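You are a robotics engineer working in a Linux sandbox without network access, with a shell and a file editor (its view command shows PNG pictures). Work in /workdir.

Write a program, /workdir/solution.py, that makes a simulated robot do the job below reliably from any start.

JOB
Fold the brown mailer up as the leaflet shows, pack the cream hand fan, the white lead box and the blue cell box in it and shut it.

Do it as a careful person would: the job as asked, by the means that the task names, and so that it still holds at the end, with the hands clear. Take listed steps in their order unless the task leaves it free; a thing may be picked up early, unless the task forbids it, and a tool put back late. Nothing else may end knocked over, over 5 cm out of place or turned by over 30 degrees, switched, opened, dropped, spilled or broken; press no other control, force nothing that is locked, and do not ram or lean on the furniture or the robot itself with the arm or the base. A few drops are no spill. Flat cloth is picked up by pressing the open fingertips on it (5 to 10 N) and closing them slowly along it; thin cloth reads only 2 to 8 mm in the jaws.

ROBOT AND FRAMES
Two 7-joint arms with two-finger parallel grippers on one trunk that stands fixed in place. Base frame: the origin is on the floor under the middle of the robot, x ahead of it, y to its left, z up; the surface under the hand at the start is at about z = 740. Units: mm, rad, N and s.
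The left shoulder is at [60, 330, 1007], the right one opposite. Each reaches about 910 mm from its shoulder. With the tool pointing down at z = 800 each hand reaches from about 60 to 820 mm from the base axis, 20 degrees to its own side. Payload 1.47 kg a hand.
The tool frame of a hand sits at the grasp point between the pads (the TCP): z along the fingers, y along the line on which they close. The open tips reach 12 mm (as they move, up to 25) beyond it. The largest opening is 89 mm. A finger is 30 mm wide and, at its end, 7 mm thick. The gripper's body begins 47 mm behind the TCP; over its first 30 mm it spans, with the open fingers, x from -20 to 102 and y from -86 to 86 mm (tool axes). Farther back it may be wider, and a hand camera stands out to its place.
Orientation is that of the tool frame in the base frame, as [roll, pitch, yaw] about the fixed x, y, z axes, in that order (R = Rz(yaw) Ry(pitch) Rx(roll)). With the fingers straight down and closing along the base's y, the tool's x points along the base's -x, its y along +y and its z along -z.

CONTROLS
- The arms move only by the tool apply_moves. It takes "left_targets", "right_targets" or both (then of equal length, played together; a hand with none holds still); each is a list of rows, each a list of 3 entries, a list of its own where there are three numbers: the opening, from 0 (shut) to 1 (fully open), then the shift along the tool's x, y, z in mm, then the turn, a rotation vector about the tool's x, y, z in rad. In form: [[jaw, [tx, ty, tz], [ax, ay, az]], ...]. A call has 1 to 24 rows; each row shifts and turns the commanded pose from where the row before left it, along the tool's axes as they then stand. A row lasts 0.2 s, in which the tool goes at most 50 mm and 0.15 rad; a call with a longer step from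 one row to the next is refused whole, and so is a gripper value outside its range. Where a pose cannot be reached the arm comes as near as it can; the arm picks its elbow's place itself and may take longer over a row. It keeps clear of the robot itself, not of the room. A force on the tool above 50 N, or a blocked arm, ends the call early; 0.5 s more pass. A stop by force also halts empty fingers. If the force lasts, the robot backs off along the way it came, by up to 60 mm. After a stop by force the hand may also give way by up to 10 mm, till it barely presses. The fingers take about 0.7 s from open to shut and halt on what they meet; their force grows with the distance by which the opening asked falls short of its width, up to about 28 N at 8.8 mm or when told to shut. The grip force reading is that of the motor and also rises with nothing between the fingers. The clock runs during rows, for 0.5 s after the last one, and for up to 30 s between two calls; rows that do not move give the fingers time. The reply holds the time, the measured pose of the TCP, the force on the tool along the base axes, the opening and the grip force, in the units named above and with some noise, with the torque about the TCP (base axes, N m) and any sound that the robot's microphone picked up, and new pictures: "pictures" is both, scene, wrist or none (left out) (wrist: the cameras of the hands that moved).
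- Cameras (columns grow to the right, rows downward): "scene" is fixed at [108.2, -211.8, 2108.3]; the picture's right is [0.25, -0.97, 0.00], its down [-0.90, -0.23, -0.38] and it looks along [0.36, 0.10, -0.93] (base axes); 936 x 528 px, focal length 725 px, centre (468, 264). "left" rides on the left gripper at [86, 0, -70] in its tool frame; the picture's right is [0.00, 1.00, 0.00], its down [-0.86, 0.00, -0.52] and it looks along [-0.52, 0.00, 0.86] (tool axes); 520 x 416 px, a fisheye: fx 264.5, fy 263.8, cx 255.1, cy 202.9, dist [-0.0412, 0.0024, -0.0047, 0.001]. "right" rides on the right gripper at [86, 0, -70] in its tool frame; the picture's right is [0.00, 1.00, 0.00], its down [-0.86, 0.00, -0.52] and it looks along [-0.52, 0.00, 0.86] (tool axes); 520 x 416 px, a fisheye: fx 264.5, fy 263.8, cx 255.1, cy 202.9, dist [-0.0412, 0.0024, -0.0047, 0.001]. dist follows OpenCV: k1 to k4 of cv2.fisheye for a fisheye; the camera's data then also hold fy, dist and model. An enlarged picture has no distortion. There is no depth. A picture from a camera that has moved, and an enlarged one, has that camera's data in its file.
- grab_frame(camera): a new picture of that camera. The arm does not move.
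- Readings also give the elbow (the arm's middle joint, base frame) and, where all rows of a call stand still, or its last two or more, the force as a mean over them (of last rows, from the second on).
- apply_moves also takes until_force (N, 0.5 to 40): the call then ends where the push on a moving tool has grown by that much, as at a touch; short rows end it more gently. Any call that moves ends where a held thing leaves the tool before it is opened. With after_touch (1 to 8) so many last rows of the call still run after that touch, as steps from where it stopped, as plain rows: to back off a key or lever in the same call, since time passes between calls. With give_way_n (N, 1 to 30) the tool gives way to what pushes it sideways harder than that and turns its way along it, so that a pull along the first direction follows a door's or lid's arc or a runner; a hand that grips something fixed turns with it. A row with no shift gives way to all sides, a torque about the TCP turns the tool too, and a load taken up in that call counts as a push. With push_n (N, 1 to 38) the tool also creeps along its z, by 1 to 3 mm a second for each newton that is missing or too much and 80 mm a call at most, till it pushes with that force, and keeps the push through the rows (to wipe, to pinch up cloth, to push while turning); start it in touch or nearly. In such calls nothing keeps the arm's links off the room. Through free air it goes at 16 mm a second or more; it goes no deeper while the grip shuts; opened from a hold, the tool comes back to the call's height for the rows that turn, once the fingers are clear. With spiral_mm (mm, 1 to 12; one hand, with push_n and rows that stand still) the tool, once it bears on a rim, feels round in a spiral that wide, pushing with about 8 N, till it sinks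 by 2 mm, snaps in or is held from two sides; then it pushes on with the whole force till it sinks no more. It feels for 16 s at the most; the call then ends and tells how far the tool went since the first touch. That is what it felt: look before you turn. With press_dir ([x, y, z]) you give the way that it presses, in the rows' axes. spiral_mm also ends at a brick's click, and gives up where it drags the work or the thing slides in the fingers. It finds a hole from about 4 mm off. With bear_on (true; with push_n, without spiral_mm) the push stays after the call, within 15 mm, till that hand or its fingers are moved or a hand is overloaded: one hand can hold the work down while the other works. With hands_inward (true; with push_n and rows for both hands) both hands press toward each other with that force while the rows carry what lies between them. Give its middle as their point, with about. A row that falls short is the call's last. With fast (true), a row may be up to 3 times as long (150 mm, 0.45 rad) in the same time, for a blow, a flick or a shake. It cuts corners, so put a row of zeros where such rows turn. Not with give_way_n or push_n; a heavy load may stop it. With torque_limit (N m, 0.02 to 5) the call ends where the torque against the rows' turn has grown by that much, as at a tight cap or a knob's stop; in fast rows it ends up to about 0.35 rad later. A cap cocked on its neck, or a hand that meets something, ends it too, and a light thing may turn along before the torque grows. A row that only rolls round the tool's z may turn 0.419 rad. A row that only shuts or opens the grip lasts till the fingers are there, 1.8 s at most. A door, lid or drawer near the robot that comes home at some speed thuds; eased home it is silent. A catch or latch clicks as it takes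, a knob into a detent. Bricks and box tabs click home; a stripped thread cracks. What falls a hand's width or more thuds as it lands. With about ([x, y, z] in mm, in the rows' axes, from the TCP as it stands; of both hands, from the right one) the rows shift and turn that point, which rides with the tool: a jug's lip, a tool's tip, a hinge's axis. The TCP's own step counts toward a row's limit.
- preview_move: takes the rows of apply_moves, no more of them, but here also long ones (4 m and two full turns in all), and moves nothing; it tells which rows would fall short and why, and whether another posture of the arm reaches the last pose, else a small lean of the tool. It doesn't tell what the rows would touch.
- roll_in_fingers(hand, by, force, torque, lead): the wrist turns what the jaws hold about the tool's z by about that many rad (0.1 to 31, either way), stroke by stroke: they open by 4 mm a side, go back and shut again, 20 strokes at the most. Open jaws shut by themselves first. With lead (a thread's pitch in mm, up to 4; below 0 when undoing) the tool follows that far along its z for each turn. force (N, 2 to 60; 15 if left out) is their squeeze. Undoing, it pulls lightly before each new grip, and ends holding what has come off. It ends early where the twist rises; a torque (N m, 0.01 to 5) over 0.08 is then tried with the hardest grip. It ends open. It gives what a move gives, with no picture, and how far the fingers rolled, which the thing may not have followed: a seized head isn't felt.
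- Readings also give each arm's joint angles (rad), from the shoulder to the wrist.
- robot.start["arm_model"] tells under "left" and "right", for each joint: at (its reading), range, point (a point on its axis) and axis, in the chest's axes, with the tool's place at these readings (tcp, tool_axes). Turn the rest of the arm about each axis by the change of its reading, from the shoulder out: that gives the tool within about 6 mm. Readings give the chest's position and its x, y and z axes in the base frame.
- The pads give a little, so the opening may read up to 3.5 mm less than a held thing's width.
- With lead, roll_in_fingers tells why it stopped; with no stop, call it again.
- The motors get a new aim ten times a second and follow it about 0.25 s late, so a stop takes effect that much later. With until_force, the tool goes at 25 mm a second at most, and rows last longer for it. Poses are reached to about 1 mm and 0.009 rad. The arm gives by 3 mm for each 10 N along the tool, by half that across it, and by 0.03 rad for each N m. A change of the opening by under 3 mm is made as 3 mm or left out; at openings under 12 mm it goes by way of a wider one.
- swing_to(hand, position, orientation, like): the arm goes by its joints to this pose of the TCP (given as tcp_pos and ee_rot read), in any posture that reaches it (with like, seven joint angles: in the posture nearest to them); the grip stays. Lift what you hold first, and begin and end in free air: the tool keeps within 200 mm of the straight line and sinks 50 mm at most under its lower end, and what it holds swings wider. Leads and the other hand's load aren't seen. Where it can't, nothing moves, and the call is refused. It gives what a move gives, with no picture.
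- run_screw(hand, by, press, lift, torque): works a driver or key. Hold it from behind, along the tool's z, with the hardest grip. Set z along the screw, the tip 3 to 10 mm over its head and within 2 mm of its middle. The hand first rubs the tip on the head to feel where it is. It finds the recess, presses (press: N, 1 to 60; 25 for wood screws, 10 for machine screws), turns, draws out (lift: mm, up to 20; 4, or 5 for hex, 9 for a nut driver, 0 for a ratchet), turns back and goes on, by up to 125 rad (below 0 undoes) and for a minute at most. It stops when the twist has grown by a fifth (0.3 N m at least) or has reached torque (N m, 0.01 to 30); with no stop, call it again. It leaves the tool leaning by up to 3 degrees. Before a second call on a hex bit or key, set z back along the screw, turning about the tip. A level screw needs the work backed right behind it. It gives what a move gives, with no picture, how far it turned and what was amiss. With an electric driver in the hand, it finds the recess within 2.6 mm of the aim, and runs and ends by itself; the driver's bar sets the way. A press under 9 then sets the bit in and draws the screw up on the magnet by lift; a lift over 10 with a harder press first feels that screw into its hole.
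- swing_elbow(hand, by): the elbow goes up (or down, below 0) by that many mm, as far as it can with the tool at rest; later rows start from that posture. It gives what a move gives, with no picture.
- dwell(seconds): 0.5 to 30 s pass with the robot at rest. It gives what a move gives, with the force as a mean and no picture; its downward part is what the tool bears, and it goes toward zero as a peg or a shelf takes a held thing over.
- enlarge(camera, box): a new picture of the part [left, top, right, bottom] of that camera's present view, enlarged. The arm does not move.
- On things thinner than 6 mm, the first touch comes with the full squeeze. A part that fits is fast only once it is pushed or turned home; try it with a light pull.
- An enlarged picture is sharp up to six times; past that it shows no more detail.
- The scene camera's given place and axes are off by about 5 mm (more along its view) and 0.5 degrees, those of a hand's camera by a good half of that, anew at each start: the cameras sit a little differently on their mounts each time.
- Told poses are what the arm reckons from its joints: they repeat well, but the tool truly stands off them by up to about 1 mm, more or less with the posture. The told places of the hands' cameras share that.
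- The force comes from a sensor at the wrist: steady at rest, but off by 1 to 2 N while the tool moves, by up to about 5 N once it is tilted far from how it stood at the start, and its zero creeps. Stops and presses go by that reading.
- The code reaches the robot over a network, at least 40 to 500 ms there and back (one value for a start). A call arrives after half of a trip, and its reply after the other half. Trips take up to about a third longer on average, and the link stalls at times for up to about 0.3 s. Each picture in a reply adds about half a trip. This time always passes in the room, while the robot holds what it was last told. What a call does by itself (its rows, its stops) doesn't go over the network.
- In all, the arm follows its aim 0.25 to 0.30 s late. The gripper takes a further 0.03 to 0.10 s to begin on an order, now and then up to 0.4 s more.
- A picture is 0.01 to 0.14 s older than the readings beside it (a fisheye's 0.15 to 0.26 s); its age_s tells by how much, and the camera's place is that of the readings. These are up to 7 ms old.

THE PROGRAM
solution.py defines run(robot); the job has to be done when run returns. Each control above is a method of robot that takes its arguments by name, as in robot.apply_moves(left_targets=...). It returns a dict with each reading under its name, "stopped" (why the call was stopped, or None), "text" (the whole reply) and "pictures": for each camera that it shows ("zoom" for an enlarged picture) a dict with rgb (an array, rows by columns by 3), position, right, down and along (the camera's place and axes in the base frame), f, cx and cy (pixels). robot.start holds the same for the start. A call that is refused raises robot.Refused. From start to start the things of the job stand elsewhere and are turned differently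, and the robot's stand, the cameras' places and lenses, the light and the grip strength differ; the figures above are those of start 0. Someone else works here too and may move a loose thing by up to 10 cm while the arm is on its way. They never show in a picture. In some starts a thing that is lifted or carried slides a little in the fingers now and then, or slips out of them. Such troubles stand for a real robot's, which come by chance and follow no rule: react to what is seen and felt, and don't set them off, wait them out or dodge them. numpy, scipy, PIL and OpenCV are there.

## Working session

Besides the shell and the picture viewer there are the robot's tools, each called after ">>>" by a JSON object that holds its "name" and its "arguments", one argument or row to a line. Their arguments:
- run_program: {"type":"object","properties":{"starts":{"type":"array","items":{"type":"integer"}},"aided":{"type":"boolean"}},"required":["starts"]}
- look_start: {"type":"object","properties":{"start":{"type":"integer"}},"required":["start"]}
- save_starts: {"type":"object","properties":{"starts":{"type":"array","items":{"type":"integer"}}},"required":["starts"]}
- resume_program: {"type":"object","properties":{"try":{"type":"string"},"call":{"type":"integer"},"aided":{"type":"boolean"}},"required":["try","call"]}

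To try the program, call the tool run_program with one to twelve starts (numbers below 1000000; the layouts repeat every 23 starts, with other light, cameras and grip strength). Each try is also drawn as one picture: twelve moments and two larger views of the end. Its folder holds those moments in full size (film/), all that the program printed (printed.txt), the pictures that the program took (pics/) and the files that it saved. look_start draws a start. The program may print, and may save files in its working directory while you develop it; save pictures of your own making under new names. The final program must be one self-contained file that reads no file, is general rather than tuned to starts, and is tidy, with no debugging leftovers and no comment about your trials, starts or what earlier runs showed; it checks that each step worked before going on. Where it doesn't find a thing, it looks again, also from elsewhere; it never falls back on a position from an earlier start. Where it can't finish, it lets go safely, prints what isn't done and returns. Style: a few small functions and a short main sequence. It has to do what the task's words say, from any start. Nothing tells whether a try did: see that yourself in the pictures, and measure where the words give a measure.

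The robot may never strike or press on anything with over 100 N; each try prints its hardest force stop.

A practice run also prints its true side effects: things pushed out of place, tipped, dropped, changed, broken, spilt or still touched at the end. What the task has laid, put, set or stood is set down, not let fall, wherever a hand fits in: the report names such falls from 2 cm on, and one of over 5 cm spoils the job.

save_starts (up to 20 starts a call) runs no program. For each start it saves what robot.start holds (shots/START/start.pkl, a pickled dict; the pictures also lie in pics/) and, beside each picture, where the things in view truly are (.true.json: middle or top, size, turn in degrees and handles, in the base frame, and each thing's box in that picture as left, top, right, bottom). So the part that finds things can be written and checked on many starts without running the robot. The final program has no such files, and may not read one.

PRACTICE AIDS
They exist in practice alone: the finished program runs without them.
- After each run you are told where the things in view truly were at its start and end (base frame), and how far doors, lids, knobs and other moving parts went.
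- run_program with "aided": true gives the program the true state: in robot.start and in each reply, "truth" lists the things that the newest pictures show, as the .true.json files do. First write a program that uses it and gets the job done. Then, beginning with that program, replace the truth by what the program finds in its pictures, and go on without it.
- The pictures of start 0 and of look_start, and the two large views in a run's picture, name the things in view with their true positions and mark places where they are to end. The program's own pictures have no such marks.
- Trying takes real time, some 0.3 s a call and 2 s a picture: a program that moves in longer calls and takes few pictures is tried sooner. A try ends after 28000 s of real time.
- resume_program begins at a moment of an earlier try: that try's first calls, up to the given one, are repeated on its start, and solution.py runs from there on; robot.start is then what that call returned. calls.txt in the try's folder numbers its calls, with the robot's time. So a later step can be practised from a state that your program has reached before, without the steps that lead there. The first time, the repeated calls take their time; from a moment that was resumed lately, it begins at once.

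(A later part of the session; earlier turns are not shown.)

View /workdir/dev/scenes0.png

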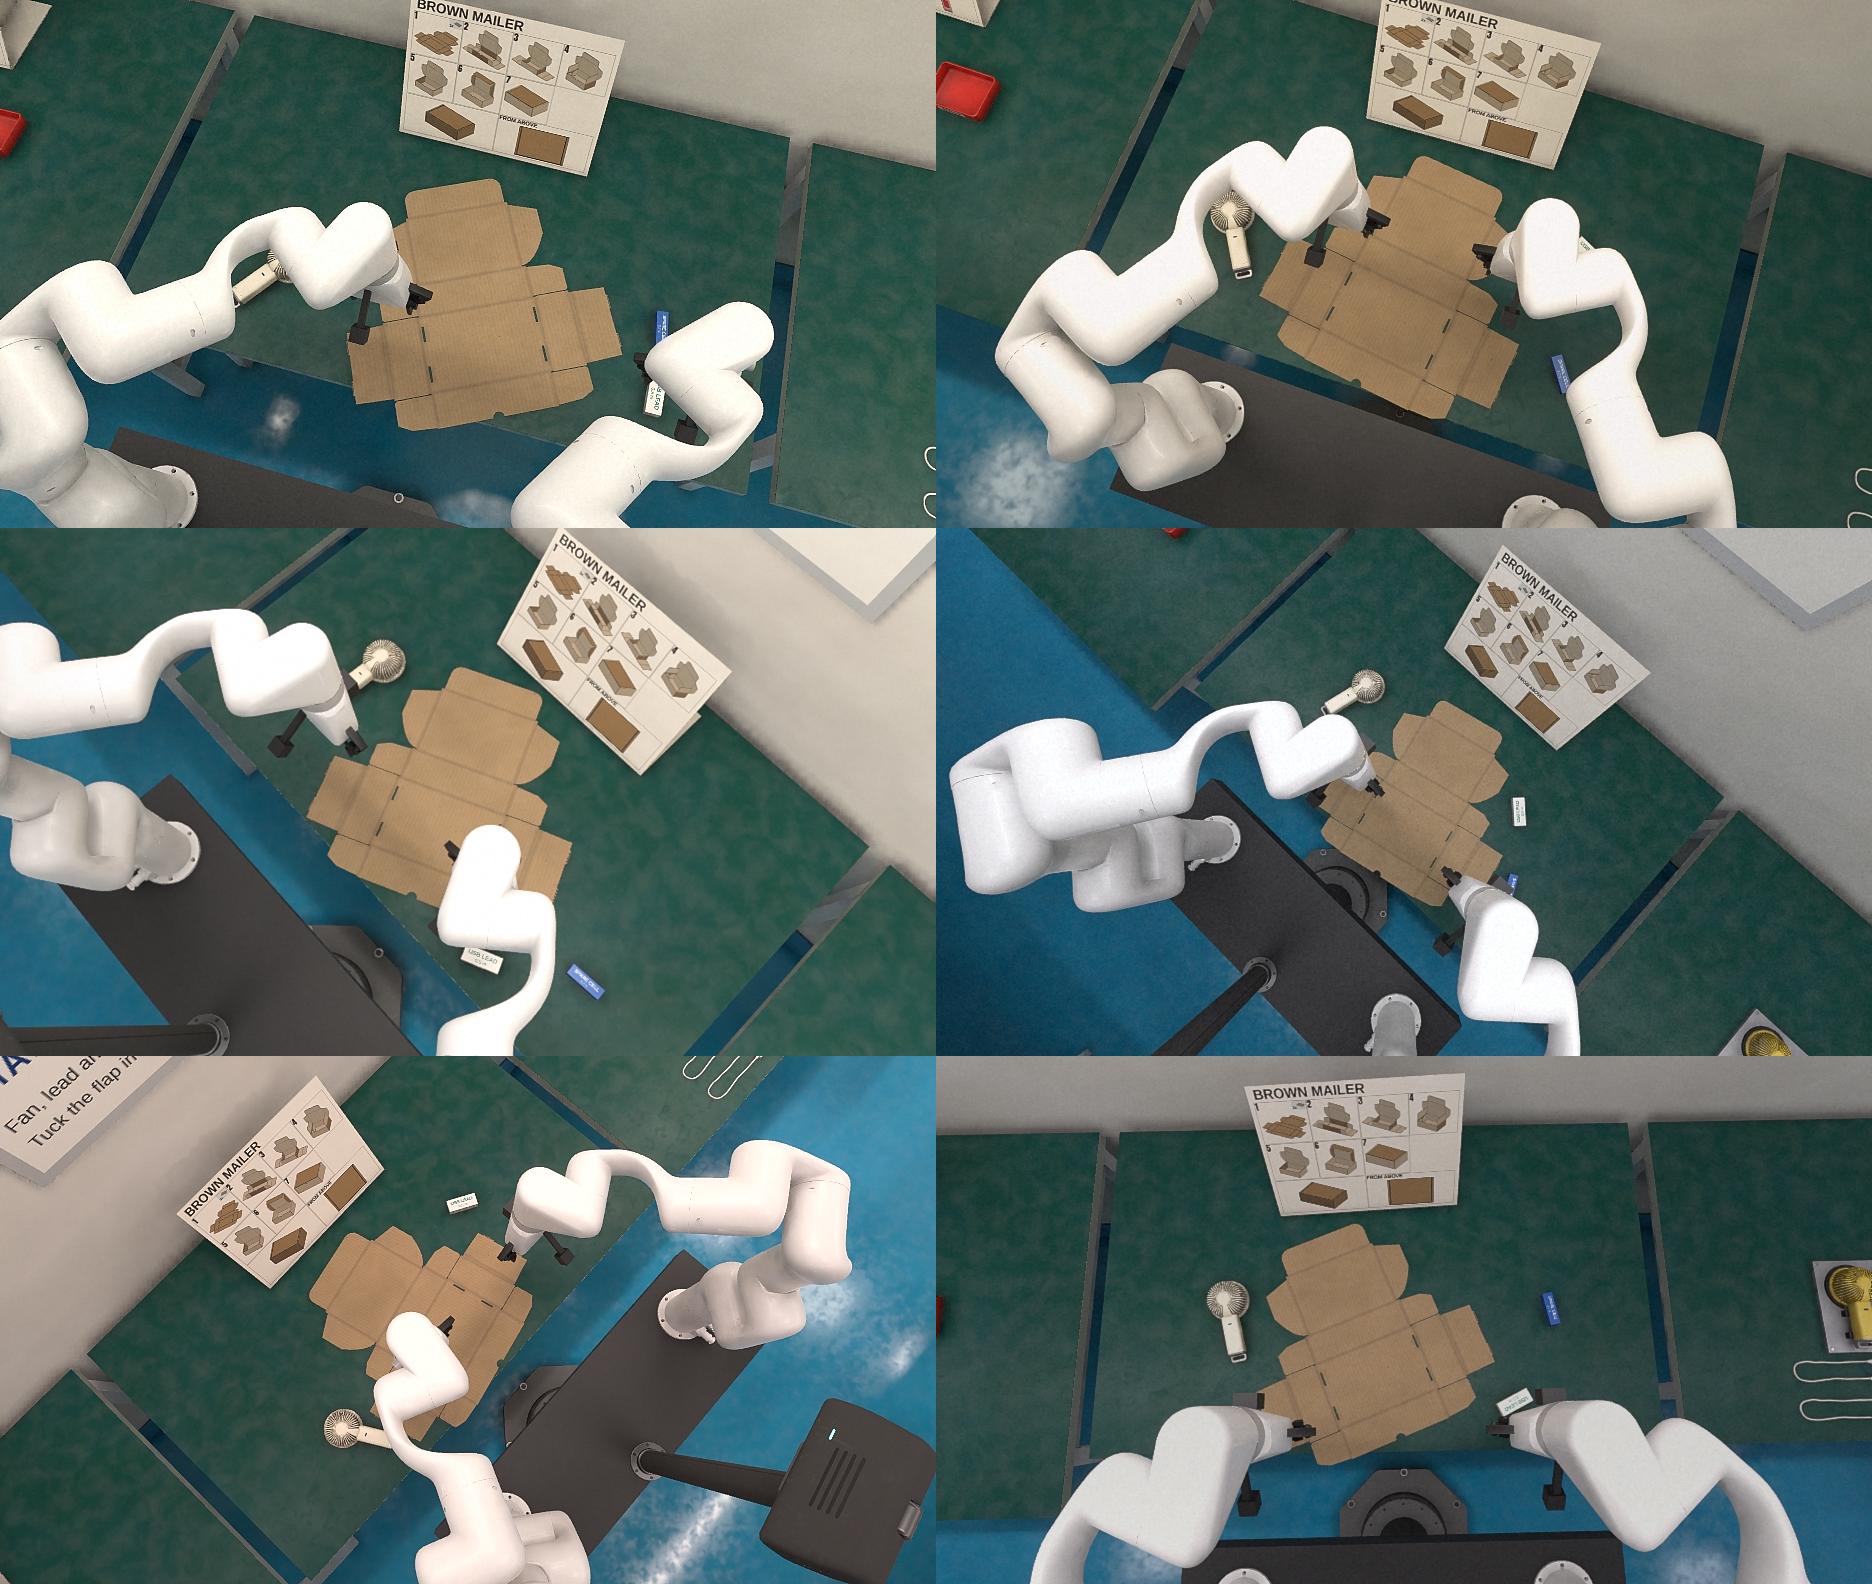

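```bash
cd /workdir; python3 -c "
import pickle,numpy as np,cv2
ims=[cv2.resize(pickle.load(open(f'shots/{s}/start.pkl','rb'))['pictures']['scene']['rgb'],(468,264),interpolation=cv2.INTER_AREA) for s in range(6,23)]
for i,im in enumerate(ims): cv2.putText(im,str(i+6),(5,20),0,0.7,(255,255,0),2)
while len(ims)<20: ims.append(np.zeros_like(ims[0]))
M=np.vstack([np.hstack(ims[i*4:i*4+4]) for i in range(5)])
cv2.imwrite('dev/scenes_rest.png',M[:,:,::-1])
"
cat > solution.py <<'EOF'
import numpy as np, cv2, pickle
def run(robot):
    r = robot.enlarge(camera="scene", box=[1240-936,15,1470-936,165])
    r = robot.enlarge(camera="scene", box=[320,40,430,85])
    r = robot.enlarge(camera="scene", box=[420,35,530,85])
    r = robot.enlarge(camera="scene", box=[325,80,435,125])
    r = robot.enlarge(camera="scene", box=[420,80,530,160])
    r = robot.enlarge(camera="scene", box=[300,160,570,420])
    print({k:v for k,v in r.items() if k not in('pictures',)})
    print({k:v for k,v in r['pictures']['zoom'].items() if k!='rgb'}, r['pictures']['zoom']['rgb'].shape)
    print(dir(robot))
EOF
```

```text
(no output)
```

View /workdir/dev/scenes_rest.png

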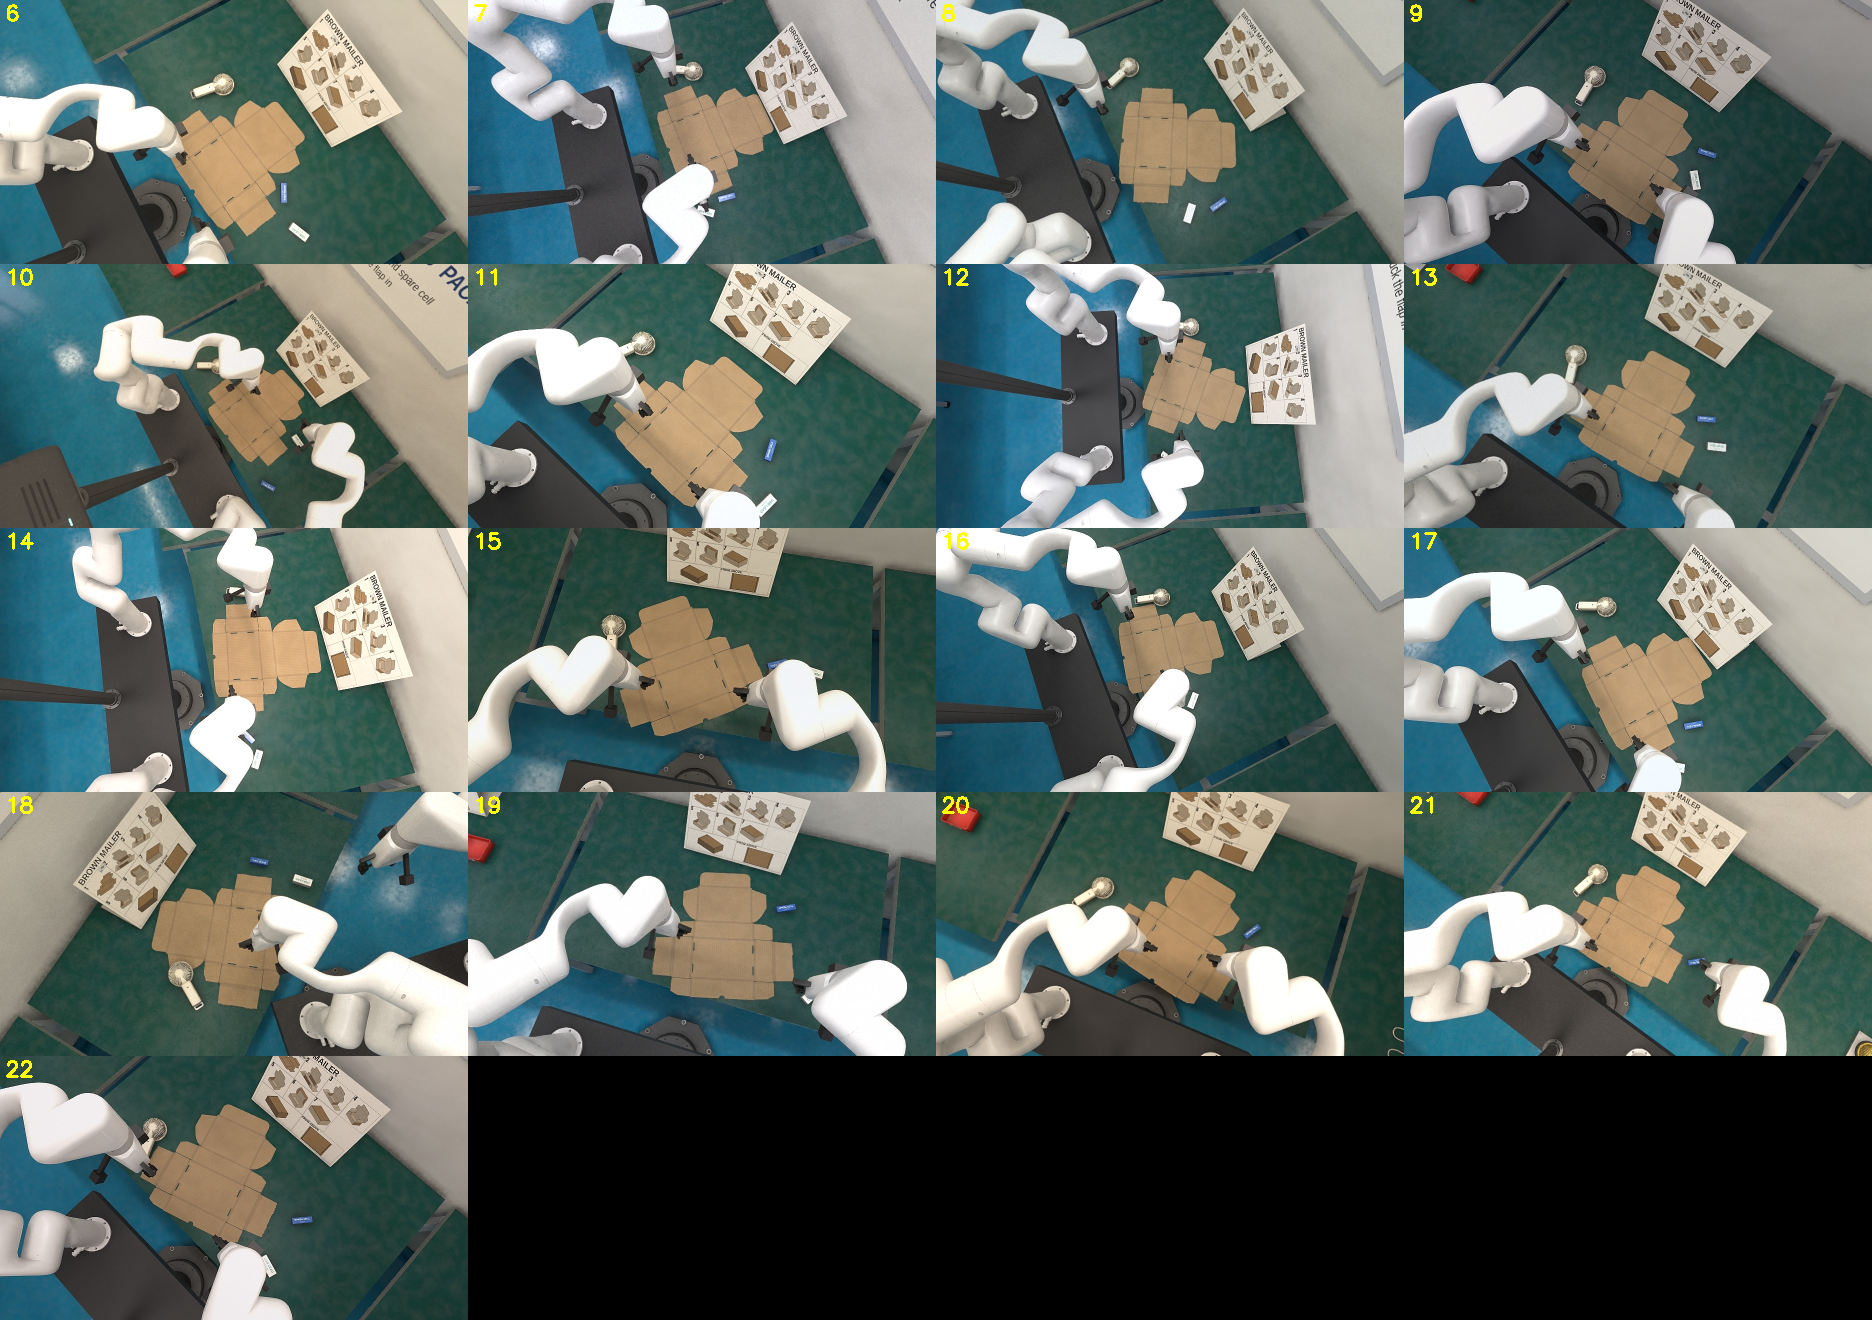

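>>> {"name": "run_program", "arguments": {
  "starts": [5],
  "aided": true
}}

```text
start 5: the program ran to its end; ended at 1 s after 6 calls; force stops 0; side effects: none; picture: runs/003_start5/film.png
truly, at the start (base frame, mm): brown mailer middle [514.0, 52.0, 741.0], turned -69.0 degrees; cream hand fan middle [646.0, 377.0, 761.0], turned -78.0 degrees; brown mailer inside top [518.0, 54.0, 743.0], turned -69.0 degrees; white lead box middle [451.0, -251.0, 750.0], turned 117.0 degrees; blue cell box middle [658.0, -346.0, 751.0], turned -169.0 degrees; brown mailer left wall top middle [445.0, 229.0, 741.0], turned to 0.0 degrees (shut 90.0, open 0.0); brown mailer left outer wall middle [458.0, 194.0, 741.0], turned to 0.0 degrees (shut 90.0, open 0.0); brown mailer left inner wall middle [432.0, 263.0, 741.0], turned to 0.0 degrees (shut 90.0, open 0.0); brown mailer left front ear middle [358.0, 152.0, 741.0], turned to -0.0 degrees (shut 90.0, open 0.0); brown mailer right front ear middle [467.0, -127.0, 741.0], turned to -0.0 degrees (shut 90.0, open 0.0); brown mailer left back ear middle [561.0, 232.0, 741.0], turned to 0.0 degrees (shut 90.0, open 0.0); brown mailer right wall top middle [583.0, -125.0, 741.0], turned to 0.0 degrees (shut 90.0, open 0.0); brown mailer right inner wall middle [596.0, -159.0, 741.0], turned to 0.0 degrees (shut 90.0, open 0.0); brown mailer right outer wall middle [569.0, -90.0, 741.0], turned to 0.0 degrees (shut 90.0, open 0.0); brown mailer front wall middle [411.0, 12.0, 741.0], turned to 0.0 degrees (shut 90.0, open 0.0); brown mailer back wall middle [617.0, 92.0, 741.0], turned to -0.0 degrees (shut 90.0, open 0.0)
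truly, at the end (base frame, mm): brown mailer middle [514.0, 52.0, 741.0], turned -69.0 degrees; cream hand fan middle [646.0, 377.0, 761.0], turned -78.0 degrees; brown mailer inside top [518.0, 54.0, 743.0], turned -69.0 degrees; white lead box middle [451.0, -251.0, 750.0], turned 117.0 degrees; blue cell box middle [658.0, -346.0, 751.0], turned -169.0 degrees; brown mailer left wall top middle [445.0, 229.0, 741.0], turned to 0.0 degrees (shut 90.0, open 0.0); brown mailer left outer wall middle [458.0, 194.0, 741.0], turned to 0.0 degrees (shut 90.0, open 0.0); brown mailer left inner wall middle [432.0, 263.0, 741.0], turned to 0.0 degrees (shut 90.0, open 0.0); brown mailer left front ear middle [358.0, 152.0, 741.0], turned to -0.0 degrees (shut 90.0, open 0.0); brown mailer right front ear middle [467.0, -127.0, 741.0], turned to -0.0 degrees (shut 90.0, open 0.0); brown mailer left back ear middle [561.0, 232.0, 741.0], turned to 0.0 degrees (shut 90.0, open 0.0); brown mailer right wall top middle [583.0, -125.0, 741.0], turned to 0.0 degrees (shut 90.0, open 0.0); brown mailer right inner wall middle [596.0, -159.0, 741.0], turned to 0.0 degrees (shut 90.0, open 0.0); brown mailer right outer wall middle [569.0, -90.0, 741.0], turned to 0.0 degrees (shut 90.0, open 0.0); brown mailer front wall middle [411.0, 12.0, 741.0], turned to 0.0 degrees (shut 90.0, open 0.0); brown mailer back wall middle [617.0, 92.0, 741.0], turned to -0.0 degrees (shut 90.0, open 0.0)
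truly, parts that move: brown mailer left wall top turns from 90 (shut) to 0 (open) degrees: 0 at the start, 0 to 0 on the way, 0 at the end; brown mailer left outer wall turns from 90 (shut) to 0 (open) degrees: 0 at the start, 0 to 0 on the way, 0 at the end; brown mailer left inner wall turns from 90 (shut) to 0 (open) degrees: 0 at the start, 0 to 0 on the way, 0 at the end; brown mailer left front ear turns from 90 (shut) to 0 (open) degrees: -0 at the start, -0 to -0 on the way, -0 at the end; brown mailer right front ear turns from 90 (shut) to 0 (open) degrees: -0 at the start, -0 to -0 on the way, -0 at the end; brown mailer left back ear turns from 90 (shut) to 0 (open) degrees: 0 at the start, 0 to 0 on the way, 0 at the end; brown mailer right wall top turns from 90 (shut) to 0 (open) degrees: 0 at the start, 0 to 0 on the way, 0 at the end; brown mailer right inner wall turns from 90 (shut) to 0 (open) degrees: 0 at the start, 0 to 0 on the way, 0 at the end
, 741.0]], 'moves': 'turns', 'axis': [0.93, 0.36, 0.0], 'pivot': [444.0, 232.0, 741.0], 'now': 0.0, 'shut_open': [90.0, 0.0]}, {'name': 'brown mailer left front ear', 'centre': [358.0, 152.0, 741.0], 'handles': [[351.0, 181.0, 741.0]], 'moves': 'turns', 'axis': [0.93, 0.36, 0.0], 'pivot': [368.0, 119.0, 741.0], 'now': -0.0, 'shut_open': [90.0, 0.0]}, {'name': 'brown mailer right front ear', 'centre': [467.0, -127.0, 741.0], 'handles': [[481.0, -153.0, 741.0]], 'moves': 'turns', 'axis': [-0.93, -0.36, 0.0], 'pivot': [452.0, -95.0, 741.0], 'now': -0.0, 'shut_open': [90.0, 0.0]}, {'name': 'brown mailer left back ear', 'centre': [561.0, 232.0, 741.0], 'handles': [[547.0, 258.0, 741.0]], 'moves': 'turns', 'axis': [0.93, 0.36, 0.0], 'pivot': [576.0, 200.0, 741.0], 'now': 0.0, 'shut_open': [90.0, 0.0]}, {'name':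 'brown mailer right wall top', 'centre': [583.0, -125.0, 741.0], 'moves': 'turns', 'axis': [-0.93, -0.36, 0.0], 'pivot': [582.0, -121.0, 741.0], 'now': 0.0, 'shut_open': [90.0, 0.0]}, {'name': 'brown mailer right inner wall', 'centre': [596.0, -159.0, 741.0], 'handles': [[606.0, -183.0, 741.0]], 'moves': 'turns', 'axis': [-0.93, -0.36, 0.0], 'pivot': [584.0, -128.0, 741.0], 'now': 0.0, 'shut_open': [90.0, 0.0]}, {'name': 'brown mailer right outer wall', 'centre': [569.0, -90.0, 741.0], 'moves': 'turns', 'axis': [-0.93, -0.36, 0.0], 'pivot': [557.0, -58.0, 741.0], 'now': 0.0, 'shut_open': [90.0, 0.0]}, {'name': 'brown mailer front wall', 'centre': [411.0, 12.0, 741.0], 'moves': 'turns', 'axis': [-0.36, 0.93, 0.0], 'pivot': [443.0, 24.0, 741.0], 'now': 0.0, 'shut_open': [90.0, 0.0]}, {'name': 'brown mailer back wall', 'centre': [617.0, 92.0, 741.0], 'moves': 'turns', 'axis': [0.36, -0.93, 0.0], 'pivot': [585.0, 80.0, 741.0], 'now': -0.0, 'shut_open': [90.0, 0.0]}]}
{'position': array([ 449.8,   -8.4, 1796.9]), 'right': array([-0.0126, -0.9999,  0.    ]), 'down': array([-0.9836,  0.0124, -0.1798]), 'along': array([ 0.1798, -0.0023, -0.9837]), 'f': 958.9, 'cx': 535.0, 'cy': 211.2, 'age_s': 0.054} (528, 936, 3)
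['Refused', '__class__', '__delattr__', '__dict__', '__dir__', '__doc__', '__eq__', '__firstlineno__', '__format__', '__ge__', '__getattr__', '__getattribute__', '__getstate__', '__gt__', '__hash__', '__init__', '__init_subclass__', '__le__', '__lt__', '__module__', '__ne__', '__new__', '__reduce__', '__reduce_ex__', '__repr__', '__setattr__', '__sizeof__', '__static_attributes__', '__str__', '__subclasshook__', '__weakref__', '_answer', '_n', 'start']
```

```bash
cd /workdir; ls -R runs/003_start5; cat runs/003_start5/calls.txt; python3 -c "
import cv2,glob,numpy as np
fs=sorted(glob.glob('runs/003_start5/pics/*zoom*.png'))
print(fs)
ims=[cv2.imread(f) for f in fs]
print([i.shape for i in ims])
ims=[cv2.resize(i,(936,528)) for i in ims]
cv2.imwrite('dev/leaf.png',np.vstack([np.hstack(ims[1:3]),np.hstack(ims[3:5])]))
"
```

```text
runs/003_start5:
calls.txt
film
film.png
pics
printed.txt
solution.py

runs/003_start5/film:
00_0s.png
01_0s.png
02_0s.png
03_0s.png
04_0s.png
05_0s.png
06_1s.png
07_1s.png
08_1s.png
09_1s.png
10_1s.png
11_1s.png

runs/003_start5/pics:
000_left.json
000_left.png
000_right.json
000_right.png
000_scene.json
000_scene.png
001_zoom.json
001_zoom.png
002_zoom.json
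002_zoom.png
003_zoom.json
003_zoom.png
004_zoom.json
004_zoom.png
005_zoom.json
005_zoom.png
006_zoom.json
006_zoom.png
1 0.1 s enlarge
2 0.2 s enlarge
3 0.3 s enlarge
4 0.5 s enlarge
5 0.6 s enlarge
6 0.7 s enlarge
['runs/003_start5/pics/001_zoom.png', 'runs/003_start5/pics/002_zoom.png', 'runs/003_start5/pics/003_zoom.png', 'runs/003_start5/pics/004_zoom.png', 'runs/003_start5/pics/005_zoom.png', 'runs/003_start5/pics/006_zoom.png']
[(528, 936, 3), (528, 936, 3), (528, 936, 3), (528, 936, 3), (528, 936, 3), (528, 936, 3)]
```

View /workdir/dev/leaf.png

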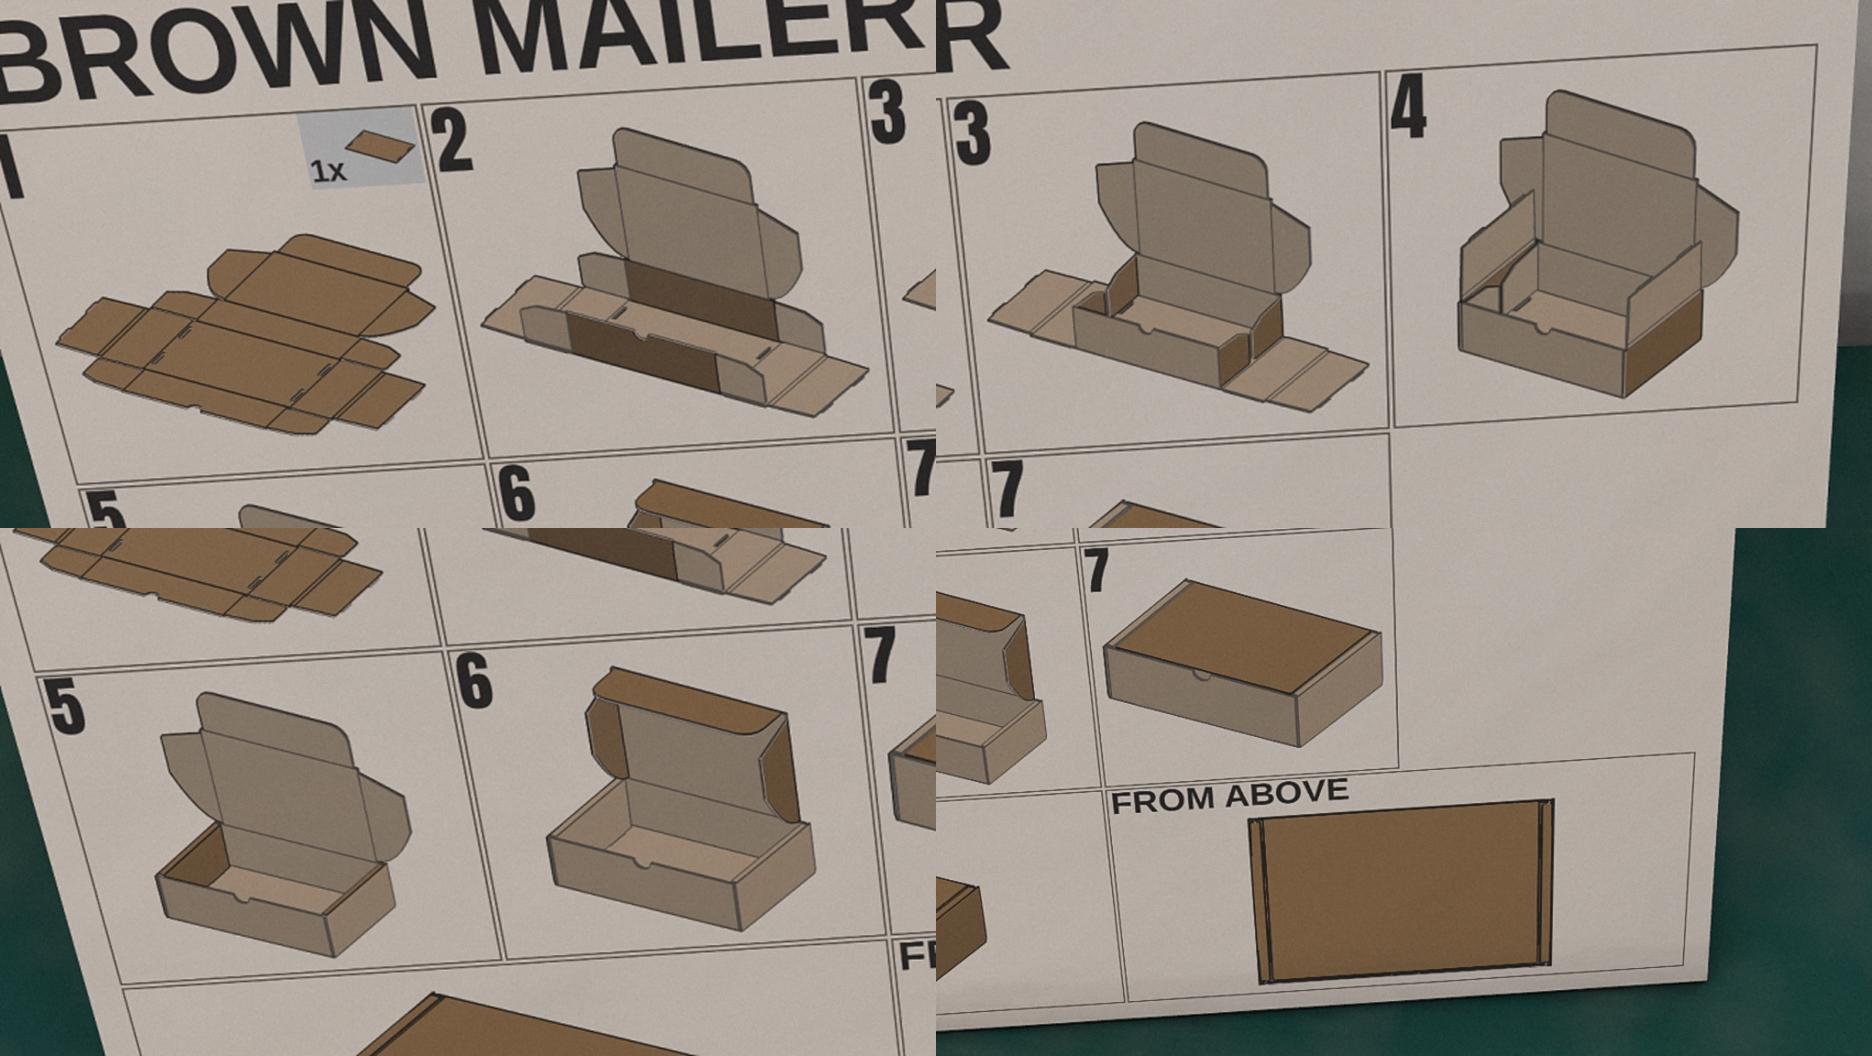

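View /workdir/runs/003_start5/pics/006_zoom.png

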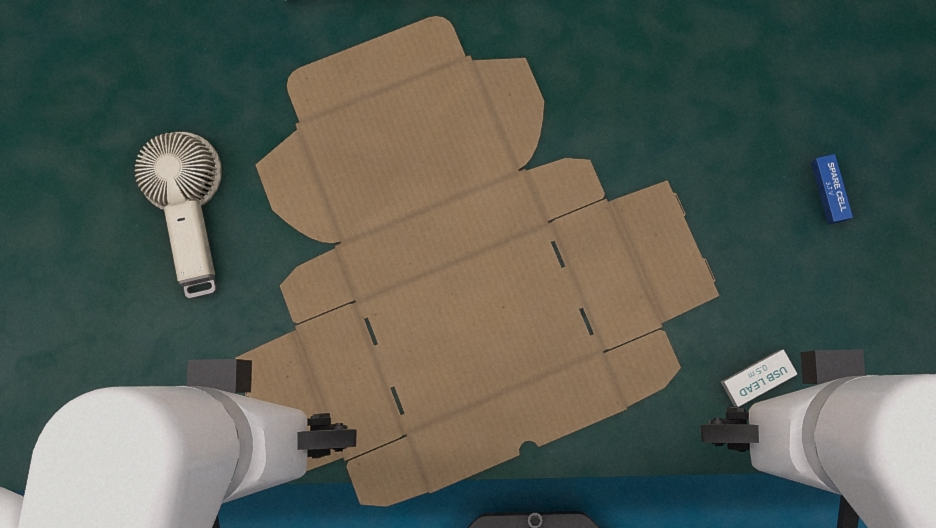

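View /workdir/runs/003_start5/film.png

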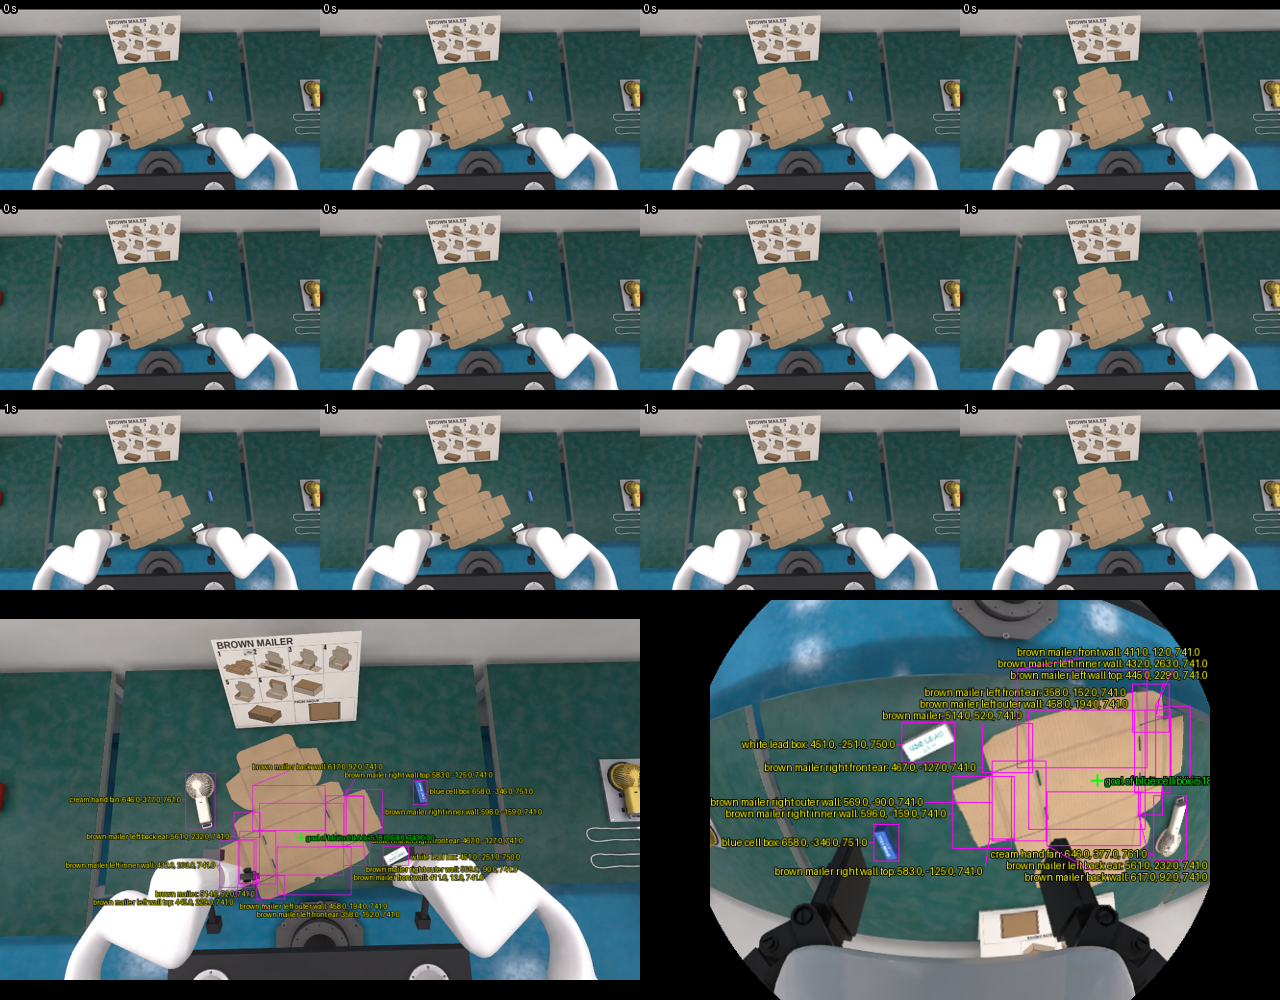

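```bash
cd /workdir; python3 -c "
import json,pickle,numpy as np
acc={}
for s in range(23):
    seen={}
    for c in ['scene','left','right']:
        d=json.load(open(f'shots/{s}/pics/000_{c}.true.json'))
        k=[k for k,v in d.items() if isinstance(v,list)][0]
        for x in d[k]: seen[x['name']]=x
    m=seen['brown mailer']; a=np.radians(m['yaw']); c=np.array(m['centre'])
    R=np.array([[np.cos(a),-np.sin(a),0],[np.sin(a),np.cos(a),0],[0,0,1]])
    for n,x in seen.items():
        if 'moves' in x:
            h=x.get('handles',[[np.nan]*3])[0]
            acc.setdefault(n,[]).append(np.r_[R.T@(x['centre']-c),R.T@(x['pivot']-c),R.T@(h-c),R.T@x['axis'],x['shut_open']])
np.set_printoptions(precision=1,suppress=True,linewidth=200)
for n in sorted(acc): print(n.ljust(34),len(acc[n]),np.mean(acc[n],0))
"
```

```text
brown mailer back wall             17 [ -0.1 110.7   0.   -0.2  76.4   0.    nan   nan   nan   1.    0.    0.   90.    0. ]
brown mailer front wall            18 [  -0.2 -110.4    0.    -0.2  -76.4    0.     nan    nan    nan   -1.    -0.     0.    90.     0. ]
brown mailer left back ear         21 [-150.1  109.1    0.  -115.2  111.2    0.  -179.6  105.1    0.    -0.     1.     0.    90.     0. ]
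brown mailer left front ear        20 [-150.  -109.2    0.  -115.1 -111.2    0.  -179.5 -105.3    0.    -0.     1.     0.    90.     0. ]
brown mailer left inner wall       23 [-226.8    0.1    0.  -193.2   -0.     0.  -252.5    0.     0.    -0.     1.     0.    90.     0. ]
brown mailer left lid wing         7 [-133.3  221.5    0.  -107.5  217.7    0.  -158.6  238.3    0.    -0.     1.     0.    90.     0. ]
brown mailer left outer wall       23 [-152.6   -0.1    0.  -118.4   -0.1    0.     nan    nan    nan   -0.     1.     0.    90.     0. ]
brown mailer left wall top         23 [-190.1   -0.     0.  -186.3   -0.     0.     nan    nan    nan   -0.     1.     0.    90.     0. ]
brown mailer lid                   1 [ -0.8 219.6   0.   -0.5 144.9   0.    nan   nan   nan   1.    0.    0.   90.    0. ]
brown mailer right back ear        12 [150.1 109.1   0.  115.2 111.2   0.  179.8 104.9   0.    0.   -1.    0.   90.    0. ]
brown mailer right front ear       19 [ 149.9 -109.1    0.   114.9 -111.1    0.   179.4 -105.1    0.     0.    -1.     0.    90.     0. ]
brown mailer right inner wall      20 [226.6  -0.    0.  193.1   0.    0.  252.3   0.1   0.    0.   -1.    0.   90.    0. ]
brown mailer right lid wing        4 [133.2 221.2   0.  107.6 217.5   0.  158.5 238.3   0.    0.   -1.    0.   90.    0. ]
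brown mailer right outer wall      21 [152.3   0.    0.  118.2   0.    0.    nan   nan   nan   0.   -1.    0.   90.    0. ]
brown mailer right wall top        22 [189.6   0.    0.  186.2  -0.    0.    nan   nan   nan   0.   -1.    0.   90.    0. ]
```

```bash
cd /workdir; cat > dev/lib0.py <<'EOF'
import numpy as np, cv2, pickle, time
from scipy.spatial.transform import Rotation as Rot
np.set_printoptions(precision=1, suppress=True, linewidth=200)

def unit(v):
    v = np.asarray(v, float); return v / np.linalg.norm(v)
def pose(p, R):
    T = np.eye(4); T[:3, :3] = R; T[:3, 3] = p; return T
def axes(z, x):
    z = unit(z); x = np.asarray(x, float); x = unit(x - z * (x @ z))
    return np.column_stack([x, np.cross(z, x), z])
def rot(axis, deg):
    return Rot.from_rotvec(unit(axis) * np.radians(deg)).as_matrix()
def inv(T): return np.linalg.inv(T)
def between(A, B, s):
    rv = Rot.from_matrix(A[:3, :3].T @ B[:3, :3]).as_rotvec()
    return pose(A[:3, 3] + s * (B[:3, 3] - A[:3, 3]), A[:3, :3] @ Rot.from_rotvec(rv * s).as_matrix())
def gap(A, B):
    return np.linalg.norm(A[:3, 3] - B[:3, 3]), Rot.from_matrix(A[:3, :3].T @ B[:3, :3]).magnitude()
H = ('left', 'right')
class Rig:
    def __init__(s, robot):
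        s.robot = robot; s.r = robot.start; s.truth = {}
        s.cmd = {h: s.at(h) for h in H}
        s.jaw = {h: min(1, s.r[h + '_finger_gap'] / 88.8) for h in H}
        s.n = 0
        s.note(s.r, 0)
    def note(s, r, k=1):
        s.n += k
        if 'left_tcp_pos' in r: s.r = r
        for x in r.get('truth', []) or []: s.truth[x['name']] = x
        s.last = r
        return r
    def at(s, h):
        return pose(s.r[h + '_tcp_pos'], Rot.from_euler('xyz', s.r[h + '_ee_rot']).as_matrix())
    def force(s, h): return np.array(s.r[h + '_contact_force'])
    def move(s, left=None, right=None, step=45, turn=0.14, jaw={}, hold=0, **kw):
        paths = {h: (p if isinstance(p, list) else [p]) for h, p in zip(H, (left, right)) if p is not None}
        n = max(len(p) for p in paths.values())
        rows = {h: [] for h in paths}; cur = {h: s.cmd[h] for h in paths}; poses = {h: [] for h in paths}
        for h in jaw: s.jaw[h] = jaw[h]
        for i in range(n):
            goal = {h: p[min(i, len(p) - 1)] for h, p in paths.items()}
            k = max(1, max(int(np.ceil(max(gap(cur[h], goal[h])[0] / step, gap(cur[h], goal[h])[1] / turn) - 1e-6)) for h in paths))
            for h in paths:
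                A = cur[h]
                for j in range(1, k + 1):
                    B = between(A, goal[h], j / k); D = inv(cur[h]) @ B
                    rows[h].append([float(s.jaw[h]), D[:3, 3].tolist(), Rot.from_matrix(D[:3, :3]).as_rotvec().tolist()])
                    cur[h] = B; poses[h].append(B)
        for h in paths:
            for _ in range(hold):
                rows[h].append([float(s.jaw[h]), [0, 0, 0], [0, 0, 0]]); poses[h].append(cur[h])
        N = len(rows[h]); pics = kw.pop('pictures', None)
        for a in range(0, N, 24):
            args = {h + '_targets': rows[h][a:a + 24] for h in paths}
            if pics and a + 24 >= N: args['pictures'] = pics
            r = s.note(s.robot.apply_moves(**args, **kw))
            if r['stopped']:
                print('STOPPED', s.n, r['stopped'])
                for h in paths: s.cmd[h] = s.at(h)
                return r
            for h in paths: s.cmd[h] = poses[h][min(a + 23, N - 1)]
        for h in paths:
            d, an = gap(s.cmd[h], s.at(h))
            if 'push_n' in kw or 'give_way_n' in kw: s.cmd[h] = s.at(h)
            elif d > 4 or an > 0.04: print('OFF', s.n, h, round(d, 1), round(an, 3))
        return r
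    def grip(s, h, j, n=1):
        return s.move(**{h: s.cmd[h]}, jaw={h: j}, hold=n - 1)
    def swing(s, h, T, **kw):
        r = s.note(s.robot.swing_to(hand=h, position=T[:3, 3].tolist(), orientation=Rot.from_matrix(T[:3, :3]).as_euler('xyz').tolist(), **kw))
        s.cmd[h] = s.at(h); return r
    def frame(s, cam='scene'):
        return s.note(s.robot.grab_frame(camera=cam))['pictures'][cam]
    def zoom(s, p, half, cam='scene'):
        c = s.robot.start['pictures']['scene'] if 'scene' in s.robot.start['pictures'] else None
        if c is None:
            if not hasattr(s, 'sc'): s.sc = s.frame()
            c = s.sc
        d = np.asarray(p) - c['position']; z = d @ c['along']
        u = c['cx'] + c['f'] * (d @ c['right']) / z; v = c['cy'] + c['f'] * (d @ c['down']) / z
        r = half * c['f'] / z
        box = [max(0, u - r * 1.77), max(0, v - r), min(936, u + r * 1.77), min(528, v + r)]
        return s.note(s.robot.enlarge(camera='scene', box=[int(b) for b in box]))['pictures']['zoom']
    def box(s):
        m = s.truth['brown mailer']
        return pose([m['centre'][0], m['centre'][1], 740], rot([0, 0, 1], m['yaw']))
    def show(s, tag=''):
        t = {x['name']: x for x in s.last.get('truth', []) or []}
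        m = t.get('brown mailer')
        print(f"[{s.n}] {tag} t={s.r['time']}", (m['centre'], m['yaw'], m['tilt']) if m else '',
              ' '.join(f"{''.join(w[0] for w in k.split()[2:-1])}{k.split()[-1]}={x['now']:.0f}" for k, x in sorted(t.items()) if 'now' in x))
EOF
cat > dev/mk.sh <<'EOF'
#!/bin/bash
cat /workdir/dev/lib0.py "$@" > /workdir/solution.py
python3 -m py_compile /workdir/solution.py
EOF
chmod +x dev/mk.sh
cat > dev/e1.py <<'EOF'
def run(robot):
    g = Rig(robot)
    p = [480, -60, 1150]
    g.move(left=pose([400, 400, 1050], axes([0,0,-1],[-1,0,0])))
    g.move(right=pose(p, axes([0, 1, 0], [0, 0, 1])))
    print(g.r['text'])
    q = np.array(p) + [0, -60, 0]
    for j in (1, 0.5, 0):
        g.grip('right', j, 3)
        print(g.r['right_finger_gap'])
        pickle.dump((g.zoom(q, 110), g.at('right')), open(f'grip_{j}.pkl', 'wb'))
    pickle.dump((g.zoom(np.array(p) + [0, -20, 0], 45), g.at('right')), open(f'grip_tip.pkl', 'wb'))
    g.move(right=pose(p, axes([0, 1, 0], [-1, 0, 0])))
    pickle.dump((g.zoom(q, 130), g.at('right')), open(f'grip_side.pkl', 'wb'))
    pickle.dump((g.zoom(np.array(p) + [0, -20, 0], 45), g.at('right')), open(f'grip_sidetip.pkl', 'wb'))
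    print(g.r['text'])
EOF
dev/mk.sh dev/e1.py
```

```text
(no output)
```

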